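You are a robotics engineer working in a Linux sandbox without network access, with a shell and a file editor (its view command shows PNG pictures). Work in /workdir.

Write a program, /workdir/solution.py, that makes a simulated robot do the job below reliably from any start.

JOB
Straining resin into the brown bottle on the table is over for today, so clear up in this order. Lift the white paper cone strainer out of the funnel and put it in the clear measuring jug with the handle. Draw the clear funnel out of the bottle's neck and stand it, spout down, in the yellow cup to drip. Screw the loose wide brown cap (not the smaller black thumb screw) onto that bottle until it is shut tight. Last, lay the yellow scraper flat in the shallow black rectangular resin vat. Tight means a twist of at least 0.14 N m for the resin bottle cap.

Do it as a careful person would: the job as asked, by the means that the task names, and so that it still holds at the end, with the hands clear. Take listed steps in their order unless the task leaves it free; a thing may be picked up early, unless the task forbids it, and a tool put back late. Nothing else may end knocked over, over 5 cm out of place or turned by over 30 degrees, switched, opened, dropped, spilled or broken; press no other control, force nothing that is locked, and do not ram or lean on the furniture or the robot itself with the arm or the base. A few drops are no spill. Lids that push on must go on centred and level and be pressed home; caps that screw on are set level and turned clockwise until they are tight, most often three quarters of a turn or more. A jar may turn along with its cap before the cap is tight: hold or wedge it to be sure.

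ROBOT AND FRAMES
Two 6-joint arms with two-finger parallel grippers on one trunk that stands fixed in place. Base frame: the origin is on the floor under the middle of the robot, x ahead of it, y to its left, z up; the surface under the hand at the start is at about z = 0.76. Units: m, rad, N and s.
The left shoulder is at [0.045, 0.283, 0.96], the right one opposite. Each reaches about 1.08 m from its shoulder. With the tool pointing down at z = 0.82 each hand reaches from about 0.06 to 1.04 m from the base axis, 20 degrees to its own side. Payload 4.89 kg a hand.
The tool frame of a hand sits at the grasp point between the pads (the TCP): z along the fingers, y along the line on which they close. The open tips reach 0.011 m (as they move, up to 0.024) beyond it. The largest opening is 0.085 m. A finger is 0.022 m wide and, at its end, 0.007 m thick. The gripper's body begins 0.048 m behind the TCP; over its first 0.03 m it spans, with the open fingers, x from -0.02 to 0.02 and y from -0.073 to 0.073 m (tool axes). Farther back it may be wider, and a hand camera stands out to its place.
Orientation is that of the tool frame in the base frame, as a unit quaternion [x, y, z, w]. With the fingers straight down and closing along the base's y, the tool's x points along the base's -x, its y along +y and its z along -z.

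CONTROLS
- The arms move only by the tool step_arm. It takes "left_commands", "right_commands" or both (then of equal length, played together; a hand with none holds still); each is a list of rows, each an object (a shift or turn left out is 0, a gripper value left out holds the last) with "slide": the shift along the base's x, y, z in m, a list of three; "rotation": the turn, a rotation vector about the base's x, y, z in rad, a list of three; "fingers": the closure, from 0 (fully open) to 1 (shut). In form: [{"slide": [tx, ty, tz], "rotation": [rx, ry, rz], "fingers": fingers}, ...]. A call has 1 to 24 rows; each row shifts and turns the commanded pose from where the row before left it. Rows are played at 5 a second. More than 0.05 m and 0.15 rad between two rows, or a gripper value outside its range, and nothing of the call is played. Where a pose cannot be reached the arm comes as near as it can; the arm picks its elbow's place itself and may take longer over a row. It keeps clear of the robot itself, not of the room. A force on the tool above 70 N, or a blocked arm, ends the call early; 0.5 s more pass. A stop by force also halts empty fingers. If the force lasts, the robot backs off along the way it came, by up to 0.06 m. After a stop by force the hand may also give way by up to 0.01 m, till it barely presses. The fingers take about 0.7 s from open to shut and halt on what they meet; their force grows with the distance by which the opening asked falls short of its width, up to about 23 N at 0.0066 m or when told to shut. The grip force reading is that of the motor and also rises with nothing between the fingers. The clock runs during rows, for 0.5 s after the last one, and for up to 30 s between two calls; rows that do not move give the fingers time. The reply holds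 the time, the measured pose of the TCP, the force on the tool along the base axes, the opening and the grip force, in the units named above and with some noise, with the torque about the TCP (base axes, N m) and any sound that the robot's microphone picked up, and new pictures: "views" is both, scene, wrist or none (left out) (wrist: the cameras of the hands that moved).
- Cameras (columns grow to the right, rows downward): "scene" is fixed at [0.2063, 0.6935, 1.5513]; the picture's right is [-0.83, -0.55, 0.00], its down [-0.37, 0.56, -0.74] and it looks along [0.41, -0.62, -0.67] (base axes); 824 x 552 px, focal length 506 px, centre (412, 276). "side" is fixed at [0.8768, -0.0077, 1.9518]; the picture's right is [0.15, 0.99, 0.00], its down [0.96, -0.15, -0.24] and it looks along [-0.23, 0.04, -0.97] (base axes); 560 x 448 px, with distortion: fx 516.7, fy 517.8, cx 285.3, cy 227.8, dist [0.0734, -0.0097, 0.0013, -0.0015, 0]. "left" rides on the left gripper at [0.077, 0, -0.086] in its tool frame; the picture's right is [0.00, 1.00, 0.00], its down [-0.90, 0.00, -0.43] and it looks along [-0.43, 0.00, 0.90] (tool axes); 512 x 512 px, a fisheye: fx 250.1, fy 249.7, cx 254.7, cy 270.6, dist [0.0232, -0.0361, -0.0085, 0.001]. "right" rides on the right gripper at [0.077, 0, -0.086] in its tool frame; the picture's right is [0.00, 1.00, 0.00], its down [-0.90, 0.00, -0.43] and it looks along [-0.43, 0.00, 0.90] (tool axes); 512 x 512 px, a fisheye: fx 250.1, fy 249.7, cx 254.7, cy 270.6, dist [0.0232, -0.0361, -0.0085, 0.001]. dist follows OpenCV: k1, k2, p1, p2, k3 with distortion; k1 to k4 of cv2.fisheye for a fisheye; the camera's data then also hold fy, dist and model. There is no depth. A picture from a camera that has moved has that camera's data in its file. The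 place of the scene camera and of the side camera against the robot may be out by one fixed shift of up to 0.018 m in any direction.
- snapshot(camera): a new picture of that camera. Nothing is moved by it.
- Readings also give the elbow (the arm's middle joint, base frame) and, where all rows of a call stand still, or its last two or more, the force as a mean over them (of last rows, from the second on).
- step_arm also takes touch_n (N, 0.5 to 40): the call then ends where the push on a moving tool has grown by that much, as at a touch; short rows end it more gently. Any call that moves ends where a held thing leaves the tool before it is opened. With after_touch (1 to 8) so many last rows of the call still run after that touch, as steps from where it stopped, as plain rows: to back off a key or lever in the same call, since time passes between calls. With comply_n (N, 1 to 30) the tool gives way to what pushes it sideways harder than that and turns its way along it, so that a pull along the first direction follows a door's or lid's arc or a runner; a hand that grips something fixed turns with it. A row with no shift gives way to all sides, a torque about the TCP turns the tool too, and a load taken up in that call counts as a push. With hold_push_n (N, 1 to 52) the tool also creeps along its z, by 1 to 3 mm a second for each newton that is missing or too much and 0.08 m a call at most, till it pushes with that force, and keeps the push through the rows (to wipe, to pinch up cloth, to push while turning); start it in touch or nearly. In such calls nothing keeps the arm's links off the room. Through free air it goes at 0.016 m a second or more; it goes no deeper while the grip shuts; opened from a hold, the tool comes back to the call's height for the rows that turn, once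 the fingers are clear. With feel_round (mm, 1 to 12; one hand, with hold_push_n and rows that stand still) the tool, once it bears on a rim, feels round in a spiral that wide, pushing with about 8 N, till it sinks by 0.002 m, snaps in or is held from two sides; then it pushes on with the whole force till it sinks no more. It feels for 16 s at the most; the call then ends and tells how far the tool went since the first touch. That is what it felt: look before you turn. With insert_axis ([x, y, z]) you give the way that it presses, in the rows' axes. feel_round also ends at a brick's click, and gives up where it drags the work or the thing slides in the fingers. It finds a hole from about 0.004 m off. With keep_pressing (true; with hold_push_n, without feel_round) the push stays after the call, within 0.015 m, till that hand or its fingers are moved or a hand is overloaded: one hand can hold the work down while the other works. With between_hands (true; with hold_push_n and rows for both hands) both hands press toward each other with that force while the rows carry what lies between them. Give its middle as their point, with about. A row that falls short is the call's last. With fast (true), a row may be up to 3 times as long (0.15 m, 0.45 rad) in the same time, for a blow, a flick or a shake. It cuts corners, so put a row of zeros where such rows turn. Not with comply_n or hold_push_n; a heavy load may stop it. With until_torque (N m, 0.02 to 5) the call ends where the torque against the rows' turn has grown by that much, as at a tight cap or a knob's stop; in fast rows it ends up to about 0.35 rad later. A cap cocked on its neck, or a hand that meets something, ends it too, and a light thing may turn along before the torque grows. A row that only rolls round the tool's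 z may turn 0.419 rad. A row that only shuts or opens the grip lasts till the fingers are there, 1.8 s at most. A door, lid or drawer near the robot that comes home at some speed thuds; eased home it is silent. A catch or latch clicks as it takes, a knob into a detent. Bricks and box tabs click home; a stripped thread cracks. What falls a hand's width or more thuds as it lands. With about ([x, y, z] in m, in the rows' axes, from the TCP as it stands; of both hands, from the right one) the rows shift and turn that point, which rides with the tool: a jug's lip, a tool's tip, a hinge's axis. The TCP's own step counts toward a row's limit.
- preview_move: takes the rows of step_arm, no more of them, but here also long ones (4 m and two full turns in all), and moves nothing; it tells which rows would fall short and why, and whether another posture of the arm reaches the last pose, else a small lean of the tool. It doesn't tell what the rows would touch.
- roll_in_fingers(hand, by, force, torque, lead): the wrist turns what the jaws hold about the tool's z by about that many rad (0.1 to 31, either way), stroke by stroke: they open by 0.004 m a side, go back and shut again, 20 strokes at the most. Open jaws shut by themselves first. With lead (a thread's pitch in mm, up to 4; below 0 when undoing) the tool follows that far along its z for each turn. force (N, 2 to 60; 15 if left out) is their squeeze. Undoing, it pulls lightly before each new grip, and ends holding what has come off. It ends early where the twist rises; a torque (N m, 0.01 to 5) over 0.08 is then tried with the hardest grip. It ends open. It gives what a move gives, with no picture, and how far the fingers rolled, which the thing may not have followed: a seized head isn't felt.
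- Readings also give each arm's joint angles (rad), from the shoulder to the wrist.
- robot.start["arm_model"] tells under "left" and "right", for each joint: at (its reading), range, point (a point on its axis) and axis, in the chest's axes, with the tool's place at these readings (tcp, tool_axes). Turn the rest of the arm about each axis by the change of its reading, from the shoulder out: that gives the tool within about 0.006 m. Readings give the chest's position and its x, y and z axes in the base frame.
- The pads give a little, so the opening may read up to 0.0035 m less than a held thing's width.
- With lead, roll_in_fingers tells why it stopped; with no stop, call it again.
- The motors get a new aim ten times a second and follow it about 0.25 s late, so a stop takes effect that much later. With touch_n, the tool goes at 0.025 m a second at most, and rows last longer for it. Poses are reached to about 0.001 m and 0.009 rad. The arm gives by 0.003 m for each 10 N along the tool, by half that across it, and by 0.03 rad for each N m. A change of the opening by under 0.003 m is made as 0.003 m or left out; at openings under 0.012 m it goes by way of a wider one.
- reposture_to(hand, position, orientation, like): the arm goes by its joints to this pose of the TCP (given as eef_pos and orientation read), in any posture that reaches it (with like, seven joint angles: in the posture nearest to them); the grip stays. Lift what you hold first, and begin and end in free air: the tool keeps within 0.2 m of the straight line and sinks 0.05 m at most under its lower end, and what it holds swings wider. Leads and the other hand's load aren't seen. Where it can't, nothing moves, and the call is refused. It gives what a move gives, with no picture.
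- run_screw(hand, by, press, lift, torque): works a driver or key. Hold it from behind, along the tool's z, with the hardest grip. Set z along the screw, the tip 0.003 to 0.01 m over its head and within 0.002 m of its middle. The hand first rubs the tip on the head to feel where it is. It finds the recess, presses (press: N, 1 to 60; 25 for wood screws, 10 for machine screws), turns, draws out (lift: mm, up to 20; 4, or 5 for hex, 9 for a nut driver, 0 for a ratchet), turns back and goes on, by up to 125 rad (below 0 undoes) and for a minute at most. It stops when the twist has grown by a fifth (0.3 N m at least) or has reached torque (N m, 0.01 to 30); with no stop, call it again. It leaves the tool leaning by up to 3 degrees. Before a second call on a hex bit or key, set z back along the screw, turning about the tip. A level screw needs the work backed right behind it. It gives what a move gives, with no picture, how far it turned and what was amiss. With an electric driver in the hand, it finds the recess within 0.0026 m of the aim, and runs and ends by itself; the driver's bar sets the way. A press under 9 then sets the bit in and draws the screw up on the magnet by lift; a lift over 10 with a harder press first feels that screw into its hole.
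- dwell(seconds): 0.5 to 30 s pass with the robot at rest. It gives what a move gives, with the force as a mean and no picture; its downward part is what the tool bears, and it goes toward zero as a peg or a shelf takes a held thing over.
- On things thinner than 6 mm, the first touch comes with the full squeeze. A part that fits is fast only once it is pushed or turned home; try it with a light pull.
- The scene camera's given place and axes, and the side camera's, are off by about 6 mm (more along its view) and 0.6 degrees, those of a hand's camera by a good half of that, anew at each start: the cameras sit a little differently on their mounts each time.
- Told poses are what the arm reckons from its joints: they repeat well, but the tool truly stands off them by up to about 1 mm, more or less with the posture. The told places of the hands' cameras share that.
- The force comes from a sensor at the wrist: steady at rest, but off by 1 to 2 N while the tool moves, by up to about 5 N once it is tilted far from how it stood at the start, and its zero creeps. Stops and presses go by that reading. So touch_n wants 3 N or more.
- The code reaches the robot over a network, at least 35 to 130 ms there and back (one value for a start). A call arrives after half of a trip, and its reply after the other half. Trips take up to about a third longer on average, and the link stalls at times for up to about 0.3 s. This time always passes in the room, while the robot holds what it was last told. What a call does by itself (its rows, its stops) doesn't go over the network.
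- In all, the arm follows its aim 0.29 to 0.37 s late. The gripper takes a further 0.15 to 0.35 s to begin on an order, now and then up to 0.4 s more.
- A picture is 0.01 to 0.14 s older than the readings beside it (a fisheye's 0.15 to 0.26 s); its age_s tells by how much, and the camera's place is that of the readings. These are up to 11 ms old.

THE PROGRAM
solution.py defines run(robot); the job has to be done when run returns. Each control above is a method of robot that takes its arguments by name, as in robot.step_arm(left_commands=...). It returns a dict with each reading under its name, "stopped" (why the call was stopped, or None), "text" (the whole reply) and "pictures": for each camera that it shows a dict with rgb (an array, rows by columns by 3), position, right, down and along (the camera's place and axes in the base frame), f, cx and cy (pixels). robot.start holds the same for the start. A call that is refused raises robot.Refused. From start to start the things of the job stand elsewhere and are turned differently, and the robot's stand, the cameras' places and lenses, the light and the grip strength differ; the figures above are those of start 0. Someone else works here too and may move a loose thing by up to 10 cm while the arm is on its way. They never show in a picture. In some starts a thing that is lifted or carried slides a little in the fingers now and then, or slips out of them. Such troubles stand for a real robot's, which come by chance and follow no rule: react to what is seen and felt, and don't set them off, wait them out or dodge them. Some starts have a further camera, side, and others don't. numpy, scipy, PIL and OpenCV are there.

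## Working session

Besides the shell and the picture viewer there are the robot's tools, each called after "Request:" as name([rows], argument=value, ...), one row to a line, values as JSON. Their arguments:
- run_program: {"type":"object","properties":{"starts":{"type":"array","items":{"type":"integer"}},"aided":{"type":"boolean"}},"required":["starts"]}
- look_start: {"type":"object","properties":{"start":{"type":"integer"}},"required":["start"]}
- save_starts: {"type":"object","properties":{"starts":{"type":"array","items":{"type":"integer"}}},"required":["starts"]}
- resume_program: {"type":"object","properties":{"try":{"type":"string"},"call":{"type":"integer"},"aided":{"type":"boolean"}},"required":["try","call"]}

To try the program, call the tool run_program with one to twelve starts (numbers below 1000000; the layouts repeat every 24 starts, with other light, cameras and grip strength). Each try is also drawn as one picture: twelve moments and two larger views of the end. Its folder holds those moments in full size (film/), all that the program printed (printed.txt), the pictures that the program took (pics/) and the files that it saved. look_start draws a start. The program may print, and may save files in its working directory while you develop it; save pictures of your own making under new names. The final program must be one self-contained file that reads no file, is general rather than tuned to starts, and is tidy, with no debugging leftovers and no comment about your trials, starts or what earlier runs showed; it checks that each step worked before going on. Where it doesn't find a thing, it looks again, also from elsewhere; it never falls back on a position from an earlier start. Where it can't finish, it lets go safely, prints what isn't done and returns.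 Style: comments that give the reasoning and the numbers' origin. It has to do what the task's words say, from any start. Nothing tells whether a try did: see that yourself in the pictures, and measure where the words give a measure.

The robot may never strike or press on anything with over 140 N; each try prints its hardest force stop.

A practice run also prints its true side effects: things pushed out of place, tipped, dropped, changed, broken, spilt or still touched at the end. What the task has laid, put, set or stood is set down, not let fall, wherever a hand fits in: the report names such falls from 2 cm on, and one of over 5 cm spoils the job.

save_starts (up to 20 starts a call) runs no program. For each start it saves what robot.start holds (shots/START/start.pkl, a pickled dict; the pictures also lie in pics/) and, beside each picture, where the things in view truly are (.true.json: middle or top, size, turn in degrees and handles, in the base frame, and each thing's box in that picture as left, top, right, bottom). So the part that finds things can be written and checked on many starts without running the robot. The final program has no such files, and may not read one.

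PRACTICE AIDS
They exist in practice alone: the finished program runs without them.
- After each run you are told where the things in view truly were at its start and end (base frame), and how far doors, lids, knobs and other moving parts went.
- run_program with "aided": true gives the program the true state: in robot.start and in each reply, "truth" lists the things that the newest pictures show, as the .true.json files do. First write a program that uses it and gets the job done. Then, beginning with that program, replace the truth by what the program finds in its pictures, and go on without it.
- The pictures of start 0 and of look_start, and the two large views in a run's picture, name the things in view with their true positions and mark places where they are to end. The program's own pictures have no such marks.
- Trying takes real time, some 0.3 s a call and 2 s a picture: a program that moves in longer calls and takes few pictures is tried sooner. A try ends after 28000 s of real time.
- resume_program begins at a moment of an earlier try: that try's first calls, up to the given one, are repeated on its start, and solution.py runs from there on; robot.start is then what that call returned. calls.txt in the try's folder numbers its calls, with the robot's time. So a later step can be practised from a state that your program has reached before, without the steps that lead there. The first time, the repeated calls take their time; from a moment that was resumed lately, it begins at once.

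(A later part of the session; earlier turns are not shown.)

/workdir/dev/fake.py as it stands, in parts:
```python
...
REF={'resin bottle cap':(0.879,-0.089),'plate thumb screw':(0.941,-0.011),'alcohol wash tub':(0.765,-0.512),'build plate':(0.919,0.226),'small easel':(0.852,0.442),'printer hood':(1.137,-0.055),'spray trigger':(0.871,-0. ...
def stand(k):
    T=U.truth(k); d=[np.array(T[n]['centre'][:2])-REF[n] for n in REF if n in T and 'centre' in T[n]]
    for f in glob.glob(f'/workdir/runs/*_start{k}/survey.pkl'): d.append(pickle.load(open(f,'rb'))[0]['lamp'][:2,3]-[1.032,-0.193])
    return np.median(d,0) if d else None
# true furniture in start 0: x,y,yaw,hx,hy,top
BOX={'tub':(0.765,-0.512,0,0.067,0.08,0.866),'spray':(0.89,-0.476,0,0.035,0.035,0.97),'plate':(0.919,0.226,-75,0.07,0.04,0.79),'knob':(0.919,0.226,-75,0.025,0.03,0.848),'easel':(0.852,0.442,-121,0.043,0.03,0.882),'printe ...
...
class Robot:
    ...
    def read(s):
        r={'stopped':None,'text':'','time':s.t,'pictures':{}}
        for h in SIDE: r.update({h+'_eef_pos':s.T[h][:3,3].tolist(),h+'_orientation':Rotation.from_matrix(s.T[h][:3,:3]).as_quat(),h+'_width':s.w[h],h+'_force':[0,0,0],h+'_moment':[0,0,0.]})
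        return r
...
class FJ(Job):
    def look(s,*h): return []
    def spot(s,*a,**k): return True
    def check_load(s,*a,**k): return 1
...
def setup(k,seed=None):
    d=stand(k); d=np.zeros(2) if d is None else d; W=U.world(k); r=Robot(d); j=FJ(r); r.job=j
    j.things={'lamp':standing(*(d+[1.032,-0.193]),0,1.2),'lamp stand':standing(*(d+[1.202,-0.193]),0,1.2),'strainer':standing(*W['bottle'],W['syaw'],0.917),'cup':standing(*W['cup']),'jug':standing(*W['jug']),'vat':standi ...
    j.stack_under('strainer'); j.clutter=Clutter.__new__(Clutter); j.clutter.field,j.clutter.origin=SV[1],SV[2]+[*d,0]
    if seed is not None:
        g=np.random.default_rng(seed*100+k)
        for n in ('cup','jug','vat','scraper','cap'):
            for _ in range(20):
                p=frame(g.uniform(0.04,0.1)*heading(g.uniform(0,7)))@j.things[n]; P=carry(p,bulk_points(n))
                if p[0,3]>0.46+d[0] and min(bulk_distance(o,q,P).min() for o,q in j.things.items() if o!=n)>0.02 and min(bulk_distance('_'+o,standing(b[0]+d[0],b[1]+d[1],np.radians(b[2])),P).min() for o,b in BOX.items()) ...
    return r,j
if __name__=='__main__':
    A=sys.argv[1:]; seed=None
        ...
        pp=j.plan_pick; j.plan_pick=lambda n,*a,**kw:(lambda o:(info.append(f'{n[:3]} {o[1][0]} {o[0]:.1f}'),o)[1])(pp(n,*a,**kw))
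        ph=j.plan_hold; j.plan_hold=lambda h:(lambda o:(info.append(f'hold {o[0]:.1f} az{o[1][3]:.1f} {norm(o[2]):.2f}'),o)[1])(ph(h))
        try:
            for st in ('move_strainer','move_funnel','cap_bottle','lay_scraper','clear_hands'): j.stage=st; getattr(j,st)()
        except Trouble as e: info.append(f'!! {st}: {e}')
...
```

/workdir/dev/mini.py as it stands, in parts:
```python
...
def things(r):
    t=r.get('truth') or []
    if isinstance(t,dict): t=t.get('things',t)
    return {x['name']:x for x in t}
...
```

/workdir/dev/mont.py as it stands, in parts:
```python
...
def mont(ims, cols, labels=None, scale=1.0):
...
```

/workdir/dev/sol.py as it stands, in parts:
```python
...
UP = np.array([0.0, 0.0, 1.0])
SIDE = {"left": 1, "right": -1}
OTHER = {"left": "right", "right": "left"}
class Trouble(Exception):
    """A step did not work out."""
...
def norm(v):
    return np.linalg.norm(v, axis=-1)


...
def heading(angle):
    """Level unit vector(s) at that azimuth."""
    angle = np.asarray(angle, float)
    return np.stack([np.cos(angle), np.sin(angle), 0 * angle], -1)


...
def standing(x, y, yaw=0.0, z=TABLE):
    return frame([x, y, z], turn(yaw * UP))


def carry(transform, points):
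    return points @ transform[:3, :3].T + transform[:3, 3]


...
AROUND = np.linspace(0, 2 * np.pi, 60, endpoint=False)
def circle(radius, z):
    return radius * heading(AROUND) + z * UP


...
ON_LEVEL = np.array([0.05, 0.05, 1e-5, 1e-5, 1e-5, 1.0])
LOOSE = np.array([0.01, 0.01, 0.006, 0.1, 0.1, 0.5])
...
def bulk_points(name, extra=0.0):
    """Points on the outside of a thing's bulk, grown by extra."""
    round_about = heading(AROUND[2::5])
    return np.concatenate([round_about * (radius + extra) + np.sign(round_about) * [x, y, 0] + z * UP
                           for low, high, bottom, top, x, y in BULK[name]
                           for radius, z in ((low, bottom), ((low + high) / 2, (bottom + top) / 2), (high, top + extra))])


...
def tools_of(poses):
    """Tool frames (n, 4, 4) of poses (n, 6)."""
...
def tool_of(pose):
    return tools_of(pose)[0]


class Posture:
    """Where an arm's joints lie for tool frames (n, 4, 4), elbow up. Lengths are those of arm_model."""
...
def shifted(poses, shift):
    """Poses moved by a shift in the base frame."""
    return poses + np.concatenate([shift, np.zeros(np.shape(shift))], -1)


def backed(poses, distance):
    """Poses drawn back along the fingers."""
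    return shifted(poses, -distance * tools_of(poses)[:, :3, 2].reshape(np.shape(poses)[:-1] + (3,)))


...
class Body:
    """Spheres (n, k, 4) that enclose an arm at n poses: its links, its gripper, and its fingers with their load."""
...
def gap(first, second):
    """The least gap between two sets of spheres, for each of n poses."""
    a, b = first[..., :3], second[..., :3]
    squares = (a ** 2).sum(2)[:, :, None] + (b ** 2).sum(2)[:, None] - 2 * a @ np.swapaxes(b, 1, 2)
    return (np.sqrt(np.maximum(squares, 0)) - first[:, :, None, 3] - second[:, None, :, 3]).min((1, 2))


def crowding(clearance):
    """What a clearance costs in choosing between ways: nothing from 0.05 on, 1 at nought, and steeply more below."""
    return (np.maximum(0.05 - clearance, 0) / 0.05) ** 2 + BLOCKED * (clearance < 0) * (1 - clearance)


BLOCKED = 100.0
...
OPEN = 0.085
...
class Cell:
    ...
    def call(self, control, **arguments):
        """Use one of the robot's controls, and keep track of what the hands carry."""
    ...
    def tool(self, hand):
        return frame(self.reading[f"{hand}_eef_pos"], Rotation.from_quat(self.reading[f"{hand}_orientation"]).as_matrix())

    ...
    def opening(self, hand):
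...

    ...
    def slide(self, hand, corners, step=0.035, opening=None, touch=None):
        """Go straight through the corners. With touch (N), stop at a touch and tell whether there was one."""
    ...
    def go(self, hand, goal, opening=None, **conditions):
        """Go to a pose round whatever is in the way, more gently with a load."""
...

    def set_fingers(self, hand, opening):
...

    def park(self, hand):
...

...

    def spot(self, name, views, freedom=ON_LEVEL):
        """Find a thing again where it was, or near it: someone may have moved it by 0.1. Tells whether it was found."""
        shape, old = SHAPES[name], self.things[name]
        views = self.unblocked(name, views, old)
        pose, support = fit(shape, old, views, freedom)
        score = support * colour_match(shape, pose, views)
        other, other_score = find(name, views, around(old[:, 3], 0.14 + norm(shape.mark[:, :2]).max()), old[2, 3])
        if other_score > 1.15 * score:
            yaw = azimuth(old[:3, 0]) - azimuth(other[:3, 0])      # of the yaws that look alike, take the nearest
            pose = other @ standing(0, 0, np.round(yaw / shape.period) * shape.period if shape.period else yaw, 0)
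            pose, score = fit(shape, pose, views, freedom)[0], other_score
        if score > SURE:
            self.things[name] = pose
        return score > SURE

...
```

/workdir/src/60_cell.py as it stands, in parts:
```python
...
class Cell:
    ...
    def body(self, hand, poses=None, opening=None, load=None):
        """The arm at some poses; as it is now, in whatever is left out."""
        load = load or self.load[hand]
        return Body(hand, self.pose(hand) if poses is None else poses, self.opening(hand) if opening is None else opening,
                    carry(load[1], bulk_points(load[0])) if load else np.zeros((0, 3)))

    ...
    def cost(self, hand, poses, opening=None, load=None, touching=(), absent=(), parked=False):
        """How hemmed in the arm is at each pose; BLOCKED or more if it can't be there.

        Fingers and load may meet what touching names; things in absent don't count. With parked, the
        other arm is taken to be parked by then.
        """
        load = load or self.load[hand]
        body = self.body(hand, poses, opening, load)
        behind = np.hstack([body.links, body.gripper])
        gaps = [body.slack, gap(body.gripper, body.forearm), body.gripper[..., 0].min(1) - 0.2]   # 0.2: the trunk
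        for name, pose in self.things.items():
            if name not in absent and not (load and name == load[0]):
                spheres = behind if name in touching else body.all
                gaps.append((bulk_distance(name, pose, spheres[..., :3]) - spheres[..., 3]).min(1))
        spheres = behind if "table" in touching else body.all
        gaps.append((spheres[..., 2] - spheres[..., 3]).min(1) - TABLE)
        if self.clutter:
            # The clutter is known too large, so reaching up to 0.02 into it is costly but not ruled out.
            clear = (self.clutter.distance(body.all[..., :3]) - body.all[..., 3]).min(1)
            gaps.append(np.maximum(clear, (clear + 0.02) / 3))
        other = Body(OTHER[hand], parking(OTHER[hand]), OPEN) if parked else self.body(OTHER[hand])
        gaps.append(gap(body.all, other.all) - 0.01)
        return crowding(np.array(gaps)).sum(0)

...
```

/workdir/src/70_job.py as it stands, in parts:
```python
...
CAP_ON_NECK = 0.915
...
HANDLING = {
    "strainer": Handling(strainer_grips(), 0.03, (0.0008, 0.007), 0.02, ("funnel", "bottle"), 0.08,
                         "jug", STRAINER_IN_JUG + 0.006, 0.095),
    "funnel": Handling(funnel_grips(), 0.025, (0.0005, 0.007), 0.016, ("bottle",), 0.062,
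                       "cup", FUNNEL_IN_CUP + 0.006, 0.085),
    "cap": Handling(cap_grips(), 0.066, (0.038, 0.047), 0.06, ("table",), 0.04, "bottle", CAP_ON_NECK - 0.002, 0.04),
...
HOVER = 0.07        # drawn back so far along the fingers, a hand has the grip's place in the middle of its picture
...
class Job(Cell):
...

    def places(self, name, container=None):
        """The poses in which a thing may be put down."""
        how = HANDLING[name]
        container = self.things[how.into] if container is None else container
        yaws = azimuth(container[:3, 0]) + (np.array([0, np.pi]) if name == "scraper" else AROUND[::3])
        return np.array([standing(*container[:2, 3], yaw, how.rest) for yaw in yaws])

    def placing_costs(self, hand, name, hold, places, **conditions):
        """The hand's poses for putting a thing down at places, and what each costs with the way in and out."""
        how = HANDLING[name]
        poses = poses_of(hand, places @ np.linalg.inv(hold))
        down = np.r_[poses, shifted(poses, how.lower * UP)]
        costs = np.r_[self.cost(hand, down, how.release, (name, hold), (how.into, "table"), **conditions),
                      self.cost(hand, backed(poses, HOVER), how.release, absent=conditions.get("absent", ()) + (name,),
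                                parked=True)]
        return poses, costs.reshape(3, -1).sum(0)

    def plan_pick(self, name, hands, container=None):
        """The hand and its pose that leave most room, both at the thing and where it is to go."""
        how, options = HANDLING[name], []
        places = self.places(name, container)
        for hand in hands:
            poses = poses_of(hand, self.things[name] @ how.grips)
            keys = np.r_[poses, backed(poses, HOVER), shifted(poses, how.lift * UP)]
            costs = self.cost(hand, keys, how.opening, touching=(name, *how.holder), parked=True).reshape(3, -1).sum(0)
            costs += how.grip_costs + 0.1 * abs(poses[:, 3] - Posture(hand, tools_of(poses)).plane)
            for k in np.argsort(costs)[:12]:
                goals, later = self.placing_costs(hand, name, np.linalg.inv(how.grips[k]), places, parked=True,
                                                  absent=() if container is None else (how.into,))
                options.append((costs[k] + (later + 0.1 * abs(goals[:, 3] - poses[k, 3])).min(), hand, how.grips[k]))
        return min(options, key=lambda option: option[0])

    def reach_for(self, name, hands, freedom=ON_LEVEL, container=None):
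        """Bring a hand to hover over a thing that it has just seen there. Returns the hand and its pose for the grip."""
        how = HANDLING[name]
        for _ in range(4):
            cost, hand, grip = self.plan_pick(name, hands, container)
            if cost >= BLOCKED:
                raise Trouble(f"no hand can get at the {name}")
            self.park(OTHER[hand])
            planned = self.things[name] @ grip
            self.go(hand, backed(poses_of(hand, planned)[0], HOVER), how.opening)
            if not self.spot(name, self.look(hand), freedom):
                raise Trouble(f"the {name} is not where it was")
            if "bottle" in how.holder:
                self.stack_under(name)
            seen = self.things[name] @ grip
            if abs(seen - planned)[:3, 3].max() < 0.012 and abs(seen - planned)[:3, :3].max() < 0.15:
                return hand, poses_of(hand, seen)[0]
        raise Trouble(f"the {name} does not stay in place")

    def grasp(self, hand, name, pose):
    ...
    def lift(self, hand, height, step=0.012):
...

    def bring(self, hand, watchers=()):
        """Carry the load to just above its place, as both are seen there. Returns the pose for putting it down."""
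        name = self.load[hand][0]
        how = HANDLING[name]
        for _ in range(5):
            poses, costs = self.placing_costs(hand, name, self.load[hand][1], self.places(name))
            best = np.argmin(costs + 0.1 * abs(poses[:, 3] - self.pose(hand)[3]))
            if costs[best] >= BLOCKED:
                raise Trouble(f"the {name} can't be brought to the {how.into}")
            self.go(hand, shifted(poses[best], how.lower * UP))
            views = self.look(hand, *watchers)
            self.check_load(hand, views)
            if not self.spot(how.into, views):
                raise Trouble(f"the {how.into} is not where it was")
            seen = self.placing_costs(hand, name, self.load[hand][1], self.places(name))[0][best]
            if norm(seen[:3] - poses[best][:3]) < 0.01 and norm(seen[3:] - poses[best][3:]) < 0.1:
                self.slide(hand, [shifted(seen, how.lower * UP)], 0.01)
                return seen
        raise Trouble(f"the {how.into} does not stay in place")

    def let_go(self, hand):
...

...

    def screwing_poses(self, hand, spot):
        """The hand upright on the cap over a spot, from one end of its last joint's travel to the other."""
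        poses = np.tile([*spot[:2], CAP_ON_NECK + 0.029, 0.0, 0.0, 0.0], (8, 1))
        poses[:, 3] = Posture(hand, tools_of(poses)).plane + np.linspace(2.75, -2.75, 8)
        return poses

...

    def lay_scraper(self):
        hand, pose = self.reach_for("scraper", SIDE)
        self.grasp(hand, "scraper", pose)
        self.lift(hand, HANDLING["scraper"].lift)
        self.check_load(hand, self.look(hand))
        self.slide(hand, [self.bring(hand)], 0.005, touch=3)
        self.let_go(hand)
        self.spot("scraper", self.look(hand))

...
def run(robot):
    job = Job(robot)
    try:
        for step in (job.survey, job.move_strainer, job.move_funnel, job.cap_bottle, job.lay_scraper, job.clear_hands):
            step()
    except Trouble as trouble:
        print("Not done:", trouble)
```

```bash
cd /workdir; sed -i 's/load = load or self.load\[hand\]/load = self.load[hand] if load is None else load/' src/60_cell.py
python - <<'EOF'
s=open('/workdir/src/70_job.py').read()
s=s.replace('''self.cost(hand, backed(poses, HOVER), how.release, absent=conditions.get("absent", ()) + (name,),
                                parked=True)]''','''self.cost(hand, backed(poses, HOVER), how.release, (), absent=conditions.get("absent", ()) + (name,),
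                                parked=True)]''')
open('/workdir/src/70_job.py','w').write(s)
s=open('/workdir/dev/fake.py').read()
s=s.replace("    return np.median(d,0) if d else None","    d=[np.array(KNOWN[k])] if k in KNOWN else d\n    return np.median(d,0) if d else None").replace("def stand(k):","KNOWN={16:(.05,0),14:(-.05,.05),7:(0,.05),15:(.05,0),6:(.05,0),2:(-.05,0)}\ndef stand(k):")
open('/workdir/dev/fake.py','w').write(s)
EOF
cat > dev/fk.sh <<'EOF'
cd /workdir; (python dev/fake.py $* $(seq 0 11) > /tmp/a.txt 2>&1 &  sleep 2; python dev/fake.py $* $(seq 12 23) > /tmp/b.txt 2>&1; wait); cat /tmp/a.txt /tmp/b.txt | grep -v '^$'
EOF
sh dev/fk.sh
```

```text
0  str l 0.2 fun l 0.0 hold 3.4 az0.3 0.08 cap r 0.4 hold 3.4 az0.3 0.08 !! cap_bottle: the cap can't be brought to the bottle |  | 94s cpu4
1 ? str l 0.1 fun l 0.0 hold 10.2 az-1.0 0.00 cap r 0.6 hold 10.2 az-1.0 0.00 !! cap_bottle: the cap can't be brought to the bottle | jug:0 | 81s cpu3
2  str r 0.2 fun r 0.0 hold 6.1 az-1.7 0.00 cap r 0.1 hold 6.1 az-1.7 0.00 !! cap_bottle: the cap can't be brought to the bottle |  | 86s cpu3
3 ? str l 0.1 fun l 0.0 hold 217.5 az1.0 0.04 cap r 1.3 hold 217.5 az1.0 0.04 !! cap_bottle: there is no room to hold the bottle |  | 76s cpu3
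4 ? str l 0.2 fun l 0.0 hold 2.5 az0.0 0.00 cap r 1.4 hold 2.5 az0.0 0.00 !! cap_bottle: the cap can't be brought to the bottle |  | 85s cpu3
5 ? str l 0.1 fun l 0.3 hold 14.3 az-1.7 0.00 cap r 102.6 !! cap_bottle: no hand can get at the cap |  | 59s cpu2
6  str l 0.1 fun l 0.1 hold 537.0 az-1.7 0.12 cap r 1.0 hold 536.9 az-1.7 0.12 !! cap_bottle: there is no room to hold the bottle |  | 75s cpu3
7  str r 0.3 fun r 0.1 hold 784.8 az0.7 0.12 cap r 0.5 hold 784.8 az0.7 0.12 !! cap_bottle: there is no room to hold the bottle |  | 79s cpu3
8 ? str l 0.1 fun r 0.0 hold 5.3 az-1.9 0.00 cap r 0.2 hold 5.3 az-1.9 0.00 !! cap_bottle: the cap can't be brought to the bottle |  | 84s cpu3
9 ? str l 0.2 fun l 0.0 hold 2.5 az-0.2 0.00 cap r 0.1 hold 2.5 az-0.2 0.00 !! cap_bottle: the cap can't be brought to the bottle |  | 87s cpu3
10 ? str l 0.2 fun r 0.1 hold 18.0 az1.0 0.16 cap r 103.4 !! cap_bottle: no hand can get at the cap |  | 59s cpu2
11  str l 0.1 fun l 0.0 hold 8.0 az0.2 0.08 cap r 1.5 hold 7.7 az0.2 0.04 !! cap_bottle: the cap can't be brought to the bottle |  | 88s cpu3
12 ? str l 0.1 fun l 0.0 hold 2.9 az-0.2 0.04 cap r 0.2 hold 2.9 az-0.2 0.04 !! cap_bottle: the cap can't be brought to the bottle |  | 85s cpu4
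13 ? str l 0.1 fun l 0.0 hold 14.1 az1.0 0.08 cap r 1.0 hold 14.1 az1.0 0.08 !! cap_bottle: the cap can't be brought to the bottle |  | 88s cpu3
14  str l 0.1 fun r 0.0 hold 11.9 az1.0 0.04 cap r 0.1 hold 11.9 az1.0 0.04 !! cap_bottle: the cap can't be brought to the bottle |  | 84s cpu3
15  str l 0.1 fun r 0.0 hold 2.3 az-0.3 0.00 cap r 1.0 hold 2.3 az-0.3 0.00 !! cap_bottle: the cap can't be brought to the bottle |  | 84s cpu3
16  str l 0.2 fun l 0.0 hold 428.7 az0.9 0.12 cap r 1.1 hold 428.7 az0.9 0.12 !! cap_bottle: there is no room to hold the bottle |  | 79s cpu3
17 ? str l 0.1 fun l 0.0 hold 2.4 az-0.2 0.00 cap r 0.1 hold 2.4 az-0.2 0.00 !! cap_bottle: the cap can't be brought to the bottle |  | 89s cpu3
18 ? str l 0.2 fun l 0.0 hold 6.4 az-0.2 0.22 cap r 0.3 hold 6.4 az-0.2 0.22 !! cap_bottle: the cap can't be brought to the bottle | jug:28 | 95s cpu3
19 ? str l 0.1 fun r 0.0 hold 2.6 az0.0 0.00 cap r 1.1 hold 2.6 az0.0 0.00 !! cap_bottle: the cap can't be brought to the bottle |  | 95s cpu4
20  str l 0.1 fun r 0.1 hold 11.0 az-1.9 0.00 cap r 0.1 hold 11.0 az-1.9 0.00 !! cap_bottle: the cap can't be brought to the bottle |  | 81s cpu3
21  str l 0.1 fun l 0.0 hold 11.1 az0.9 0.04 cap r 0.5 hold 11.1 az0.9 0.04 !! cap_bottle: the cap can't be brought to the bottle |  | 86s cpu3
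22 ? str l 0.1 fun l 0.0 hold 11.5 az1.0 0.04 cap r 0.7 hold 11.5 az1.0 0.04 !! cap_bottle: the cap can't be brought to the bottle |  | 89s cpu4
23 ? str l 0.1 fun l 0.0 hold 10.8 az1.0 0.04 cap r 0.7 hold 10.8 az1.0 0.04 !! cap_bottle: the cap can't be brought to the bottle |  | 90s cpu3
```

```bash
cd /workdir; python - <<'EOF'
s=open('/workdir/src/60_cell.py').read()
s=s.replace("if parked else self.body(OTHER[hand])\n","if parked else self.body(OTHER[hand], load=())\n")
open('/workdir/src/60_cell.py','w').write(s)
EOF
cat > /tmp/t.py <<'EOF'
exec(open('/workdir/dev/fake.py').read().split("if __name__")[0])
ims=[]
def why(j,h,pose,**k):
    G=[]; c=sol.crowding; sol.crowding=lambda g:(G.append(g),c(g))[1]; j.cost(h,pose,parked=True,**k); sol.crowding=c
    names=['slack','self','trunk']+[n for n in j.things if n not in k.get('absent',())]+['table','clutter','arm']
    return ' '.join(f'{n}:{g*1000:.0f}' for n,g in zip(names,G[0][:,0]) if g<0.02)
for k in (3,6,7,16,1,10,14,20):
    r,j=setup(k); j.things['strainer']=standing(*j.things['jug'][:2,3],0,0.828); j.things['funnel']=standing(*j.things['cup'][:2,3],0,0.792)
    im=np.full((330,420,3),255,np.uint8); P=lambda p:(int((0.7-p[1])*300),int((1.25-p[0])*300))
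    for n,p in j.things.items():
        if n!='lamp stand': cv2.polylines(im,[cv2.convexHull(np.array([P(q) for q in carry(p,bulk_points(n))]))],True,(0,0,0)); cv2.putText(im,n[:3],P(p[:3,3]),0,0.35,(0,0,255))
    for n,b in BOX.items(): cv2.polylines(im,[cv2.convexHull(np.array([P(q) for q in carry(standing(b[0]+r.d[0],b[1]+r.d[1],np.radians(b[2])),bulk_points('_'+n))]))],True,(150,150,150))
    cv2.putText(im,str(k),(5,20),0,0.7,(0,0,0),2); b=j.things['bottle'][:3,3]
    if k in (6,7,16):
      for az in (-1.2,-0.8,-0.4,0,0.4):
        g=np.array([b[0],b[1],0.85,az,np.pi/2-0.42,0]); print(k,az,why(j,'left',g,opening=0.085,absent=('bottle',)),'|',why(j,'left',backed(g,0.09),opening=0.085,absent=('bottle',)))
    for s in j.body('left',np.array([b[0],b[1],0.85,-0.4,np.pi/2-0.42,0])).all[0]:
        if s[2]-s[3]<0.96: cv2.circle(im,P(s),int(s[3]*300),(0,160,0) if s[2]-s[3]>0.885 else (255,0,0))
    ims.append(im)
cv2.imwrite('out/m1.png',mont(ims,4))
EOF
python /tmp/t.py
```

```text
6 -1.2 jug:-5 clutter:4 | slack:17 strainer:14 jug:-12 clutter:7
6 -0.8 strainer:-41 jug:-53 | strainer:-35 jug:-34
6 -0.4 strainer:-69 jug:-93 | strainer:-55 jug:-78
6 0 strainer:-52 jug:-93 | strainer:-46 cup:15 jug:-52 funnel:-0
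6 0.4 strainer:-68 cup:-11 jug:-89 funnel:-13 | strainer:-43 cup:-13 jug:-50 funnel:-31
7 -1.2 strainer:-53 jug:-36 | strainer:-63 jug:-50 funnel:16
7 -0.8 strainer:-3 cup:-11 jug:-2 scraper:20 funnel:-11 | strainer:-22 cup:-24 jug:-36 funnel:-42
7 -0.4 cup:-20 funnel:-40 | cup:-16 funnel:-34
7 0 cup:-12 vat:16 funnel:-31 | cup:12 funnel:-8
7 0.4 slack:-64 cup:-3 funnel:-23 | slack:-2 self:19
16 -1.2 strainer:11 jug:-25 clutter:11 | strainer:-13 jug:-32 clutter:4
16 -0.8 strainer:-33 jug:-59 | strainer:-73 jug:-64
16 -0.4 strainer:-64 jug:-77 | strainer:-69 jug:-61
16 0 strainer:-68 jug:-58 | strainer:-65 jug:-59
16 0.4 strainer:-42 jug:-25 | strainer:4 jug:16
```

View /workdir/out/m1.png

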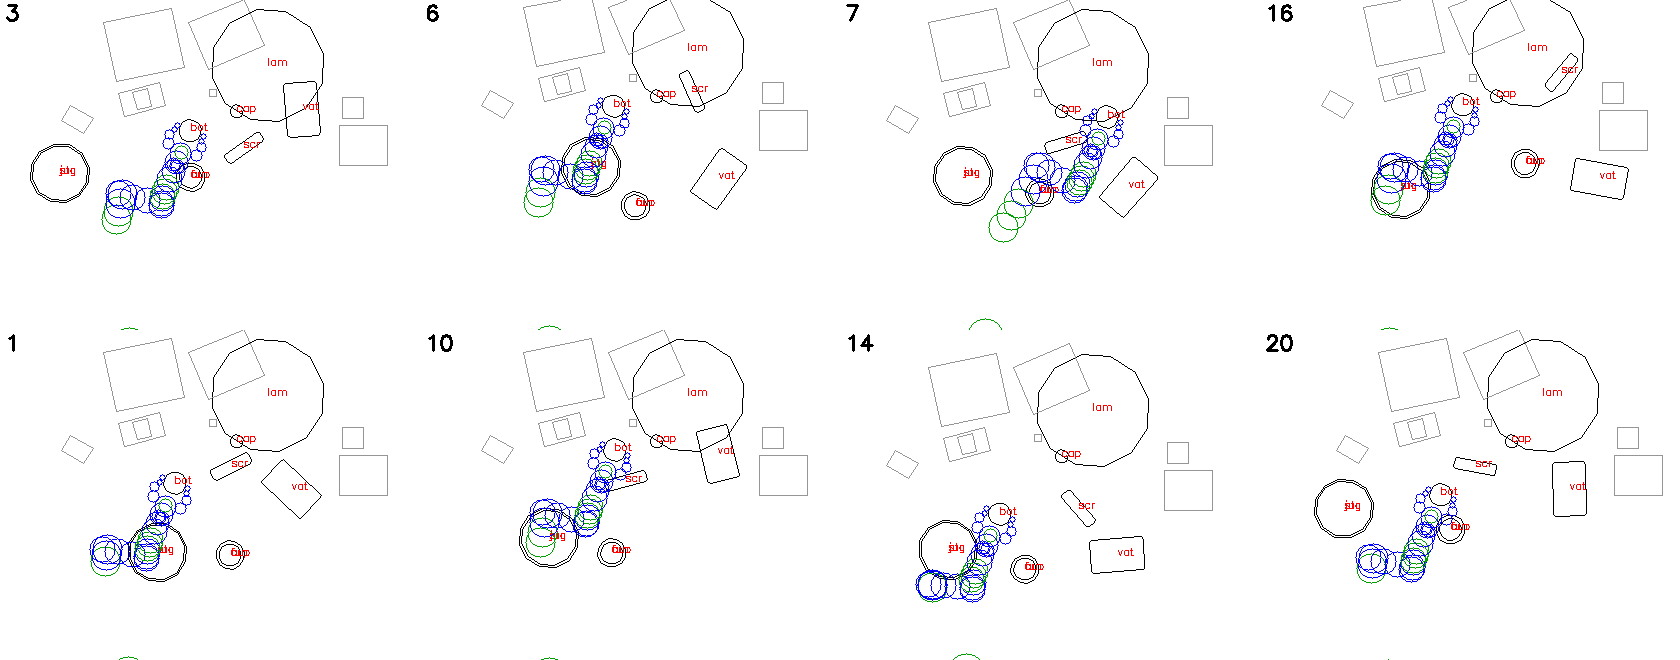

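```bash
cd /workdir; python - <<'EOF'
s=open('/workdir/src/70_job.py').read()
a=s.index('    def screwing_poses'); b=s.index('    def lay_scraper')
s=s[:a]+'''    def set_cap(self):
        hand, pose = self.reach_for("cap", SIDE)
        self.grasp(hand, "cap", pose)
        self.lift(hand, HANDLING["cap"].lift)
        self.check_load(hand, self.look(hand))
        self.slide(hand, [self.bring(hand)], 0.005, touch=4)
        self.let_go(hand)
        self.things["cap"][2, 3] = CAP_ON_NECK
        self.spot("cap", self.look(hand), LOOSE)

    def screwing_poses(self, hand, spots):
        """The hand upright on the cap over spots (n, 3), from one end of its last joint's travel to the other."""
        poses = np.zeros((len(spots), 6))
        poses[:, :2], poses[:, 2] = spots[:, :2], CAP_ON_NECK + 0.029
        poses[:, 3] = Posture(hand, tools_of(poses)).plane
        return poses[:, None] + np.linspace(2.75, -2.75, 8)[:, None] * np.eye(6)[3]

    def plan_hold(self, hand):
        """How a hand best holds the bottle for the other to screw: (cost, hand, its pose, a shift to a roomier spot)."""
        bottle, other, absent = self.things["bottle"], OTHER[hand], ("bottle", "cap")
        shifts = np.array([np.zeros(3)] + [far * way for far in (0.04, 0.08, 0.12, 0.16, 0.21) for way in heading(AROUND[::3])])
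        screwing = self.screwing_poses(other, bottle[:3, 3] + shifts)
        costs = self.cost(other, np.r_[screwing, shifted(screwing, 0.04 * UP)].reshape(-1, 6), 0.06, absent=absent, parked=True)
        spot_costs = 2 * costs.reshape(2, len(shifts), -1).max((0, 2)) + 5 * norm(shifts) + 0.5 * shifts.any(1)
        grips = np.array([[*(bottle[:2, 3] - 0.004 * heading(way)[:2]), z, way, np.pi / 2 - pitch, 0.0]
                          for way in np.radians(np.arange(-120, 121, 8)) for z, pitch in ((0.85, 0.45), (0.862, 0.3))])
        way_in = self.cost(hand, np.r_[grips, backed(grips, 0.035), backed(grips, HOVER)], OPEN, absent=absent, parked=True)
        way_in, options = way_in.reshape(3, -1).sum(0), []
        spots = np.argsort(spot_costs)[:30]
        screwers = self.body(other, screwing[spots].reshape(-1, 6), 0.06).all.reshape(len(spots), -1, 4)
        for j in np.argsort(way_in)[:14]:
            paths = np.linspace(np.tile(grips[j], (len(spots), 1)), shifted(grips[j], shifts[spots]), 7, axis=1)
            load = "bottle", np.linalg.inv(tool_of(grips[j])) @ bottle
            costs = self.cost(hand, paths.reshape(-1, 6), 0.075, load, ("table",), absent, True).reshape(len(spots), -1)
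            costs = 2 * costs.max(1) + 2 * crowding(gap(Body(hand, paths[:, -1], 0.075).all, screwers) - 0.01)
            best = np.argmin(costs + spot_costs[spots])
            options.append((way_in[j] + costs[best] + spot_costs[spots[best]], hand, grips[j], shifts[spots[best]]))
        return min(options, key=lambda option: option[0])

    def hold_bottle(self):
        """Take the bottle round its body, and move it to where the other hand has room. Returns the pose it was taken at."""
        for _ in range(4):
            cost, hand, pose, shift = min(map(self.plan_hold, SIDE), key=lambda option: option[0])
            if cost >= BLOCKED:
                raise Trouble("there is no room to hold the bottle")
            before = self.things["bottle"][:3, 3]
            self.park(OTHER[hand])
            self.go(hand, backed(pose, HOVER), OPEN)
            if not self.spot("bottle", self.look(*SIDE)):
                raise Trouble("the bottle is not where it was")
            if norm(self.things["bottle"][:3, 3] - before) < 0.012:
                break
        pose = shifted(pose, self.things["bottle"][:3, 3] - before)
        self.slide(hand, [backed(pose, HOVER - 0.005)], 0.02)
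        self.slide(hand, [pose], 0.01, touch=3)
        self.set_fingers(hand, 0)
        if not 0.069 < self.opening(hand) < 0.079:
            raise Trouble("the fingers missed the bottle")
        self.load[hand] = "bottle", np.linalg.inv(self.tool(hand)) @ self.things["bottle"]
        del self.things["cap"]
        self.shift_bottle(hand, shifted(pose, shift))
        return hand, pose

    def shift_bottle(self, hand, goal):
        if norm(goal[:3] - self.pose(hand)[:3]) > 0.01:
            self.slide(hand, [shifted(self.pose(hand), 0.004 * UP), shifted(goal, 0.004 * UP), goal], 0.01)

    def screw_cap(self):
        holder, home = self.hold_bottle()
        hand = OTHER[holder]
        pose = self.screwing_poses(hand, self.things["bottle"][None, :3, 3])[0, 3]
        self.go(hand, shifted(pose, 0.04 * UP), 0.06)
        self.things["cap"] = standing(*pose[:2], 0, CAP_ON_NECK)
        self.spot("cap", self.look(hand))
        pose[:2] = self.things["cap"][:2, 3]
        self.slide(hand, [shifted(pose, 0.035 * UP), pose], 0.01)
        reply = self.call("roll_in_fingers", hand=hand, by=14, force=20, torque=0.25, lead=4)
        print(reply["text"][:400])
        self.slide(hand, [shifted(self.pose(hand), 0.04 * UP)], 0.02)
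        self.spot("cap", self.look(hand), LOOSE)
        del self.things["cap"]
        self.park(hand)
        self.shift_bottle(holder, home)
        self.load[holder] = None
        self.set_fingers(holder, OPEN)
        self.slide(holder, [backed(self.pose(holder), HOVER)], 0.015)

'''+s[b:]
s=s.replace("job.cap_bottle,","job.set_cap, job.screw_cap,")
s=s.replace('''def places(self, name, container=None):''','def places(self, name):').replace("container = self.things[how.into] if container is None else container","container = self.things[how.into]")
s=s.replace("def plan_pick(self, name, hands, container=None):","def plan_pick(self, name, hands):").replace("self.places(name, container)","self.places(name)")
s=s.replace(''', places, parked=True,
                                                  absent=() if container is None else (how.into,))''',", places, parked=True)")
s=s.replace("freedom=ON_LEVEL, container=None):","freedom=ON_LEVEL):").replace("self.plan_pick(name, hands, container)","self.plan_pick(name, hands)")
s=s.replace('''absent=conditions.get("absent", ()) + (name,),
                                parked=True)]''','absent=(name,), **conditions)]')
open('/workdir/src/70_job.py','w').write(s)
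s=open('/workdir/dev/fake.py').read()
s=s.replace("'cap_bottle'","'set_cap','screw_cap'").replace("f'hold {o[0]:.1f} az{o[1][3]:.1f} {norm(o[2]):.2f}'","f'hold {h[0]} {o[0]:.1f} az{o[2][3]:.1f} {norm(o[3]):.2f}'")
open('/workdir/dev/fake.py','w').write(s)
EOF
sed -i "s/'cap_bottle'/'set_cap','screw_cap'/" dev/hook.py; sh dev/fk.sh | sed 's/str . [0-9.]* fun . [0-9.]* //'
```

```text
0  cap l 2.7 hold l 3.0 az0.3 0.08 hold r 3.1 az-0.3 0.04 scr r 0.3 | arm:-1 | 137s cpu3
1 ? cap r 0.6 hold l 8.2 az-1.8 0.04 hold r 3.4 az1.4 0.00 scr r 0.3 | arm:-1 | 131s cpu3
2  cap r 0.1 hold l 5.1 az-1.8 0.00 hold r 5.1 az0.3 0.00 scr r 0.1 | arm:-1 jug:14 | 124s cpu3
3 ? cap l 2.2 hold l 14.1 az1.0 0.08 hold r 3.9 az1.3 0.00 scr r 0.4 | arm:-1 | 128s cpu3
4 ? cap r 1.4 hold l 2.7 az0.0 0.00 hold r 3.8 az2.1 0.00 scr r 0.3 | arm:0 | 135s cpu3
5 ? cap l 2.1 hold l 13.3 az-1.7 0.00 hold r 4.6 az2.1 0.00 scr r 0.2 | arm:-1 | 119s cpu3
6  cap l 111.7 !! set_cap: no hand can get at the cap |  | 55s cpu1
7  cap l 208.3 !! set_cap: no hand can get at the cap |  | 64s cpu1
8 ? cap r 0.2 hold l 4.7 az-2.0 0.00 hold r 4.6 az2.1 0.00 scr r 0.2 | arm:-1 | 131s cpu3
9 ? cap r 0.1 hold l 2.3 az-0.1 0.00 hold r 2.3 az-0.1 0.00 scr r 0.3 | lamp:27 arm:-0 | 126s cpu3
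10 ? cap l 2.3 hold l 11.3 az1.0 0.08 hold r 3.7 az0.6 0.04 scr r 1.5 | arm:-1 | 137s cpu3
11  cap r 1.6 hold l 5.3 az0.1 0.04 hold r 7.7 az1.8 0.04 scr r 0.6 | arm:-1 | 144s cpu3
12 ? cap l 1.8 hold l 2.8 az-0.1 0.04 hold r 4.5 az2.1 0.00 scr r 0.2 | arm:1 | 129s cpu3
13 ? cap l 2.1 hold l 12.6 az1.0 0.08 hold r 3.6 az1.3 0.00 scr r 0.2 | arm:-1 | 120s cpu3
14  cap r 0.1 hold l 7.2 az-2.1 0.00 hold r 2.1 az1.4 0.00 scr r 0.1 | arm:-1 | 117s cpu3
15  cap r 1.0 hold l 2.1 az-0.3 0.00 hold r 2.7 az-0.3 0.00 scr r 1.1 | arm:-0 | 140s cpu3
16  cap r 1.9 hold l 335.9 az0.8 0.12 hold r 10.0 az1.7 0.16 scr r 1.8 | tub:24 spray:23 lamp:20 arm:-1 | 140s cpu3
17 ? cap r 0.1 hold l 2.2 az0.3 0.00 hold r 2.1 az0.4 0.00 scr r 1.5 | tub:-7 spray:1 arm:-0 | 130s cpu3
18 ? cap l 2.6 hold l 4.5 az-0.4 0.08 hold r 3.4 az-0.3 0.04 scr r 0.4 | arm:-1 | 135s cpu3
19 ? cap r 1.1 hold l 2.2 az-0.6 0.00 hold r 4.7 az-0.6 0.04 scr r 0.2 | lamp:19 arm:-0 | 144s cpu3
20  cap r 0.1 hold l 7.7 az-2.0 0.00 hold r 5.6 az2.1 0.00 scr r 0.3 | arm:-1 | 123s cpu3
21  cap r 0.5 hold l 6.8 az-2.1 0.00 hold r 2.4 az2.1 0.00 scr r 0.5 | arm:1 | 128s cpu3
22 ? cap r 0.4 hold l 9.0 az1.0 0.04 hold r 2.2 az1.3 0.00 scr r 0.2 | lamp:27 arm:-0 | 128s cpu3
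23 ? cap r 0.7 hold l 8.5 az1.0 0.04 hold r 2.1 az0.6 0.00 scr r 0.4 | arm:-1 | 124s cpu3
```

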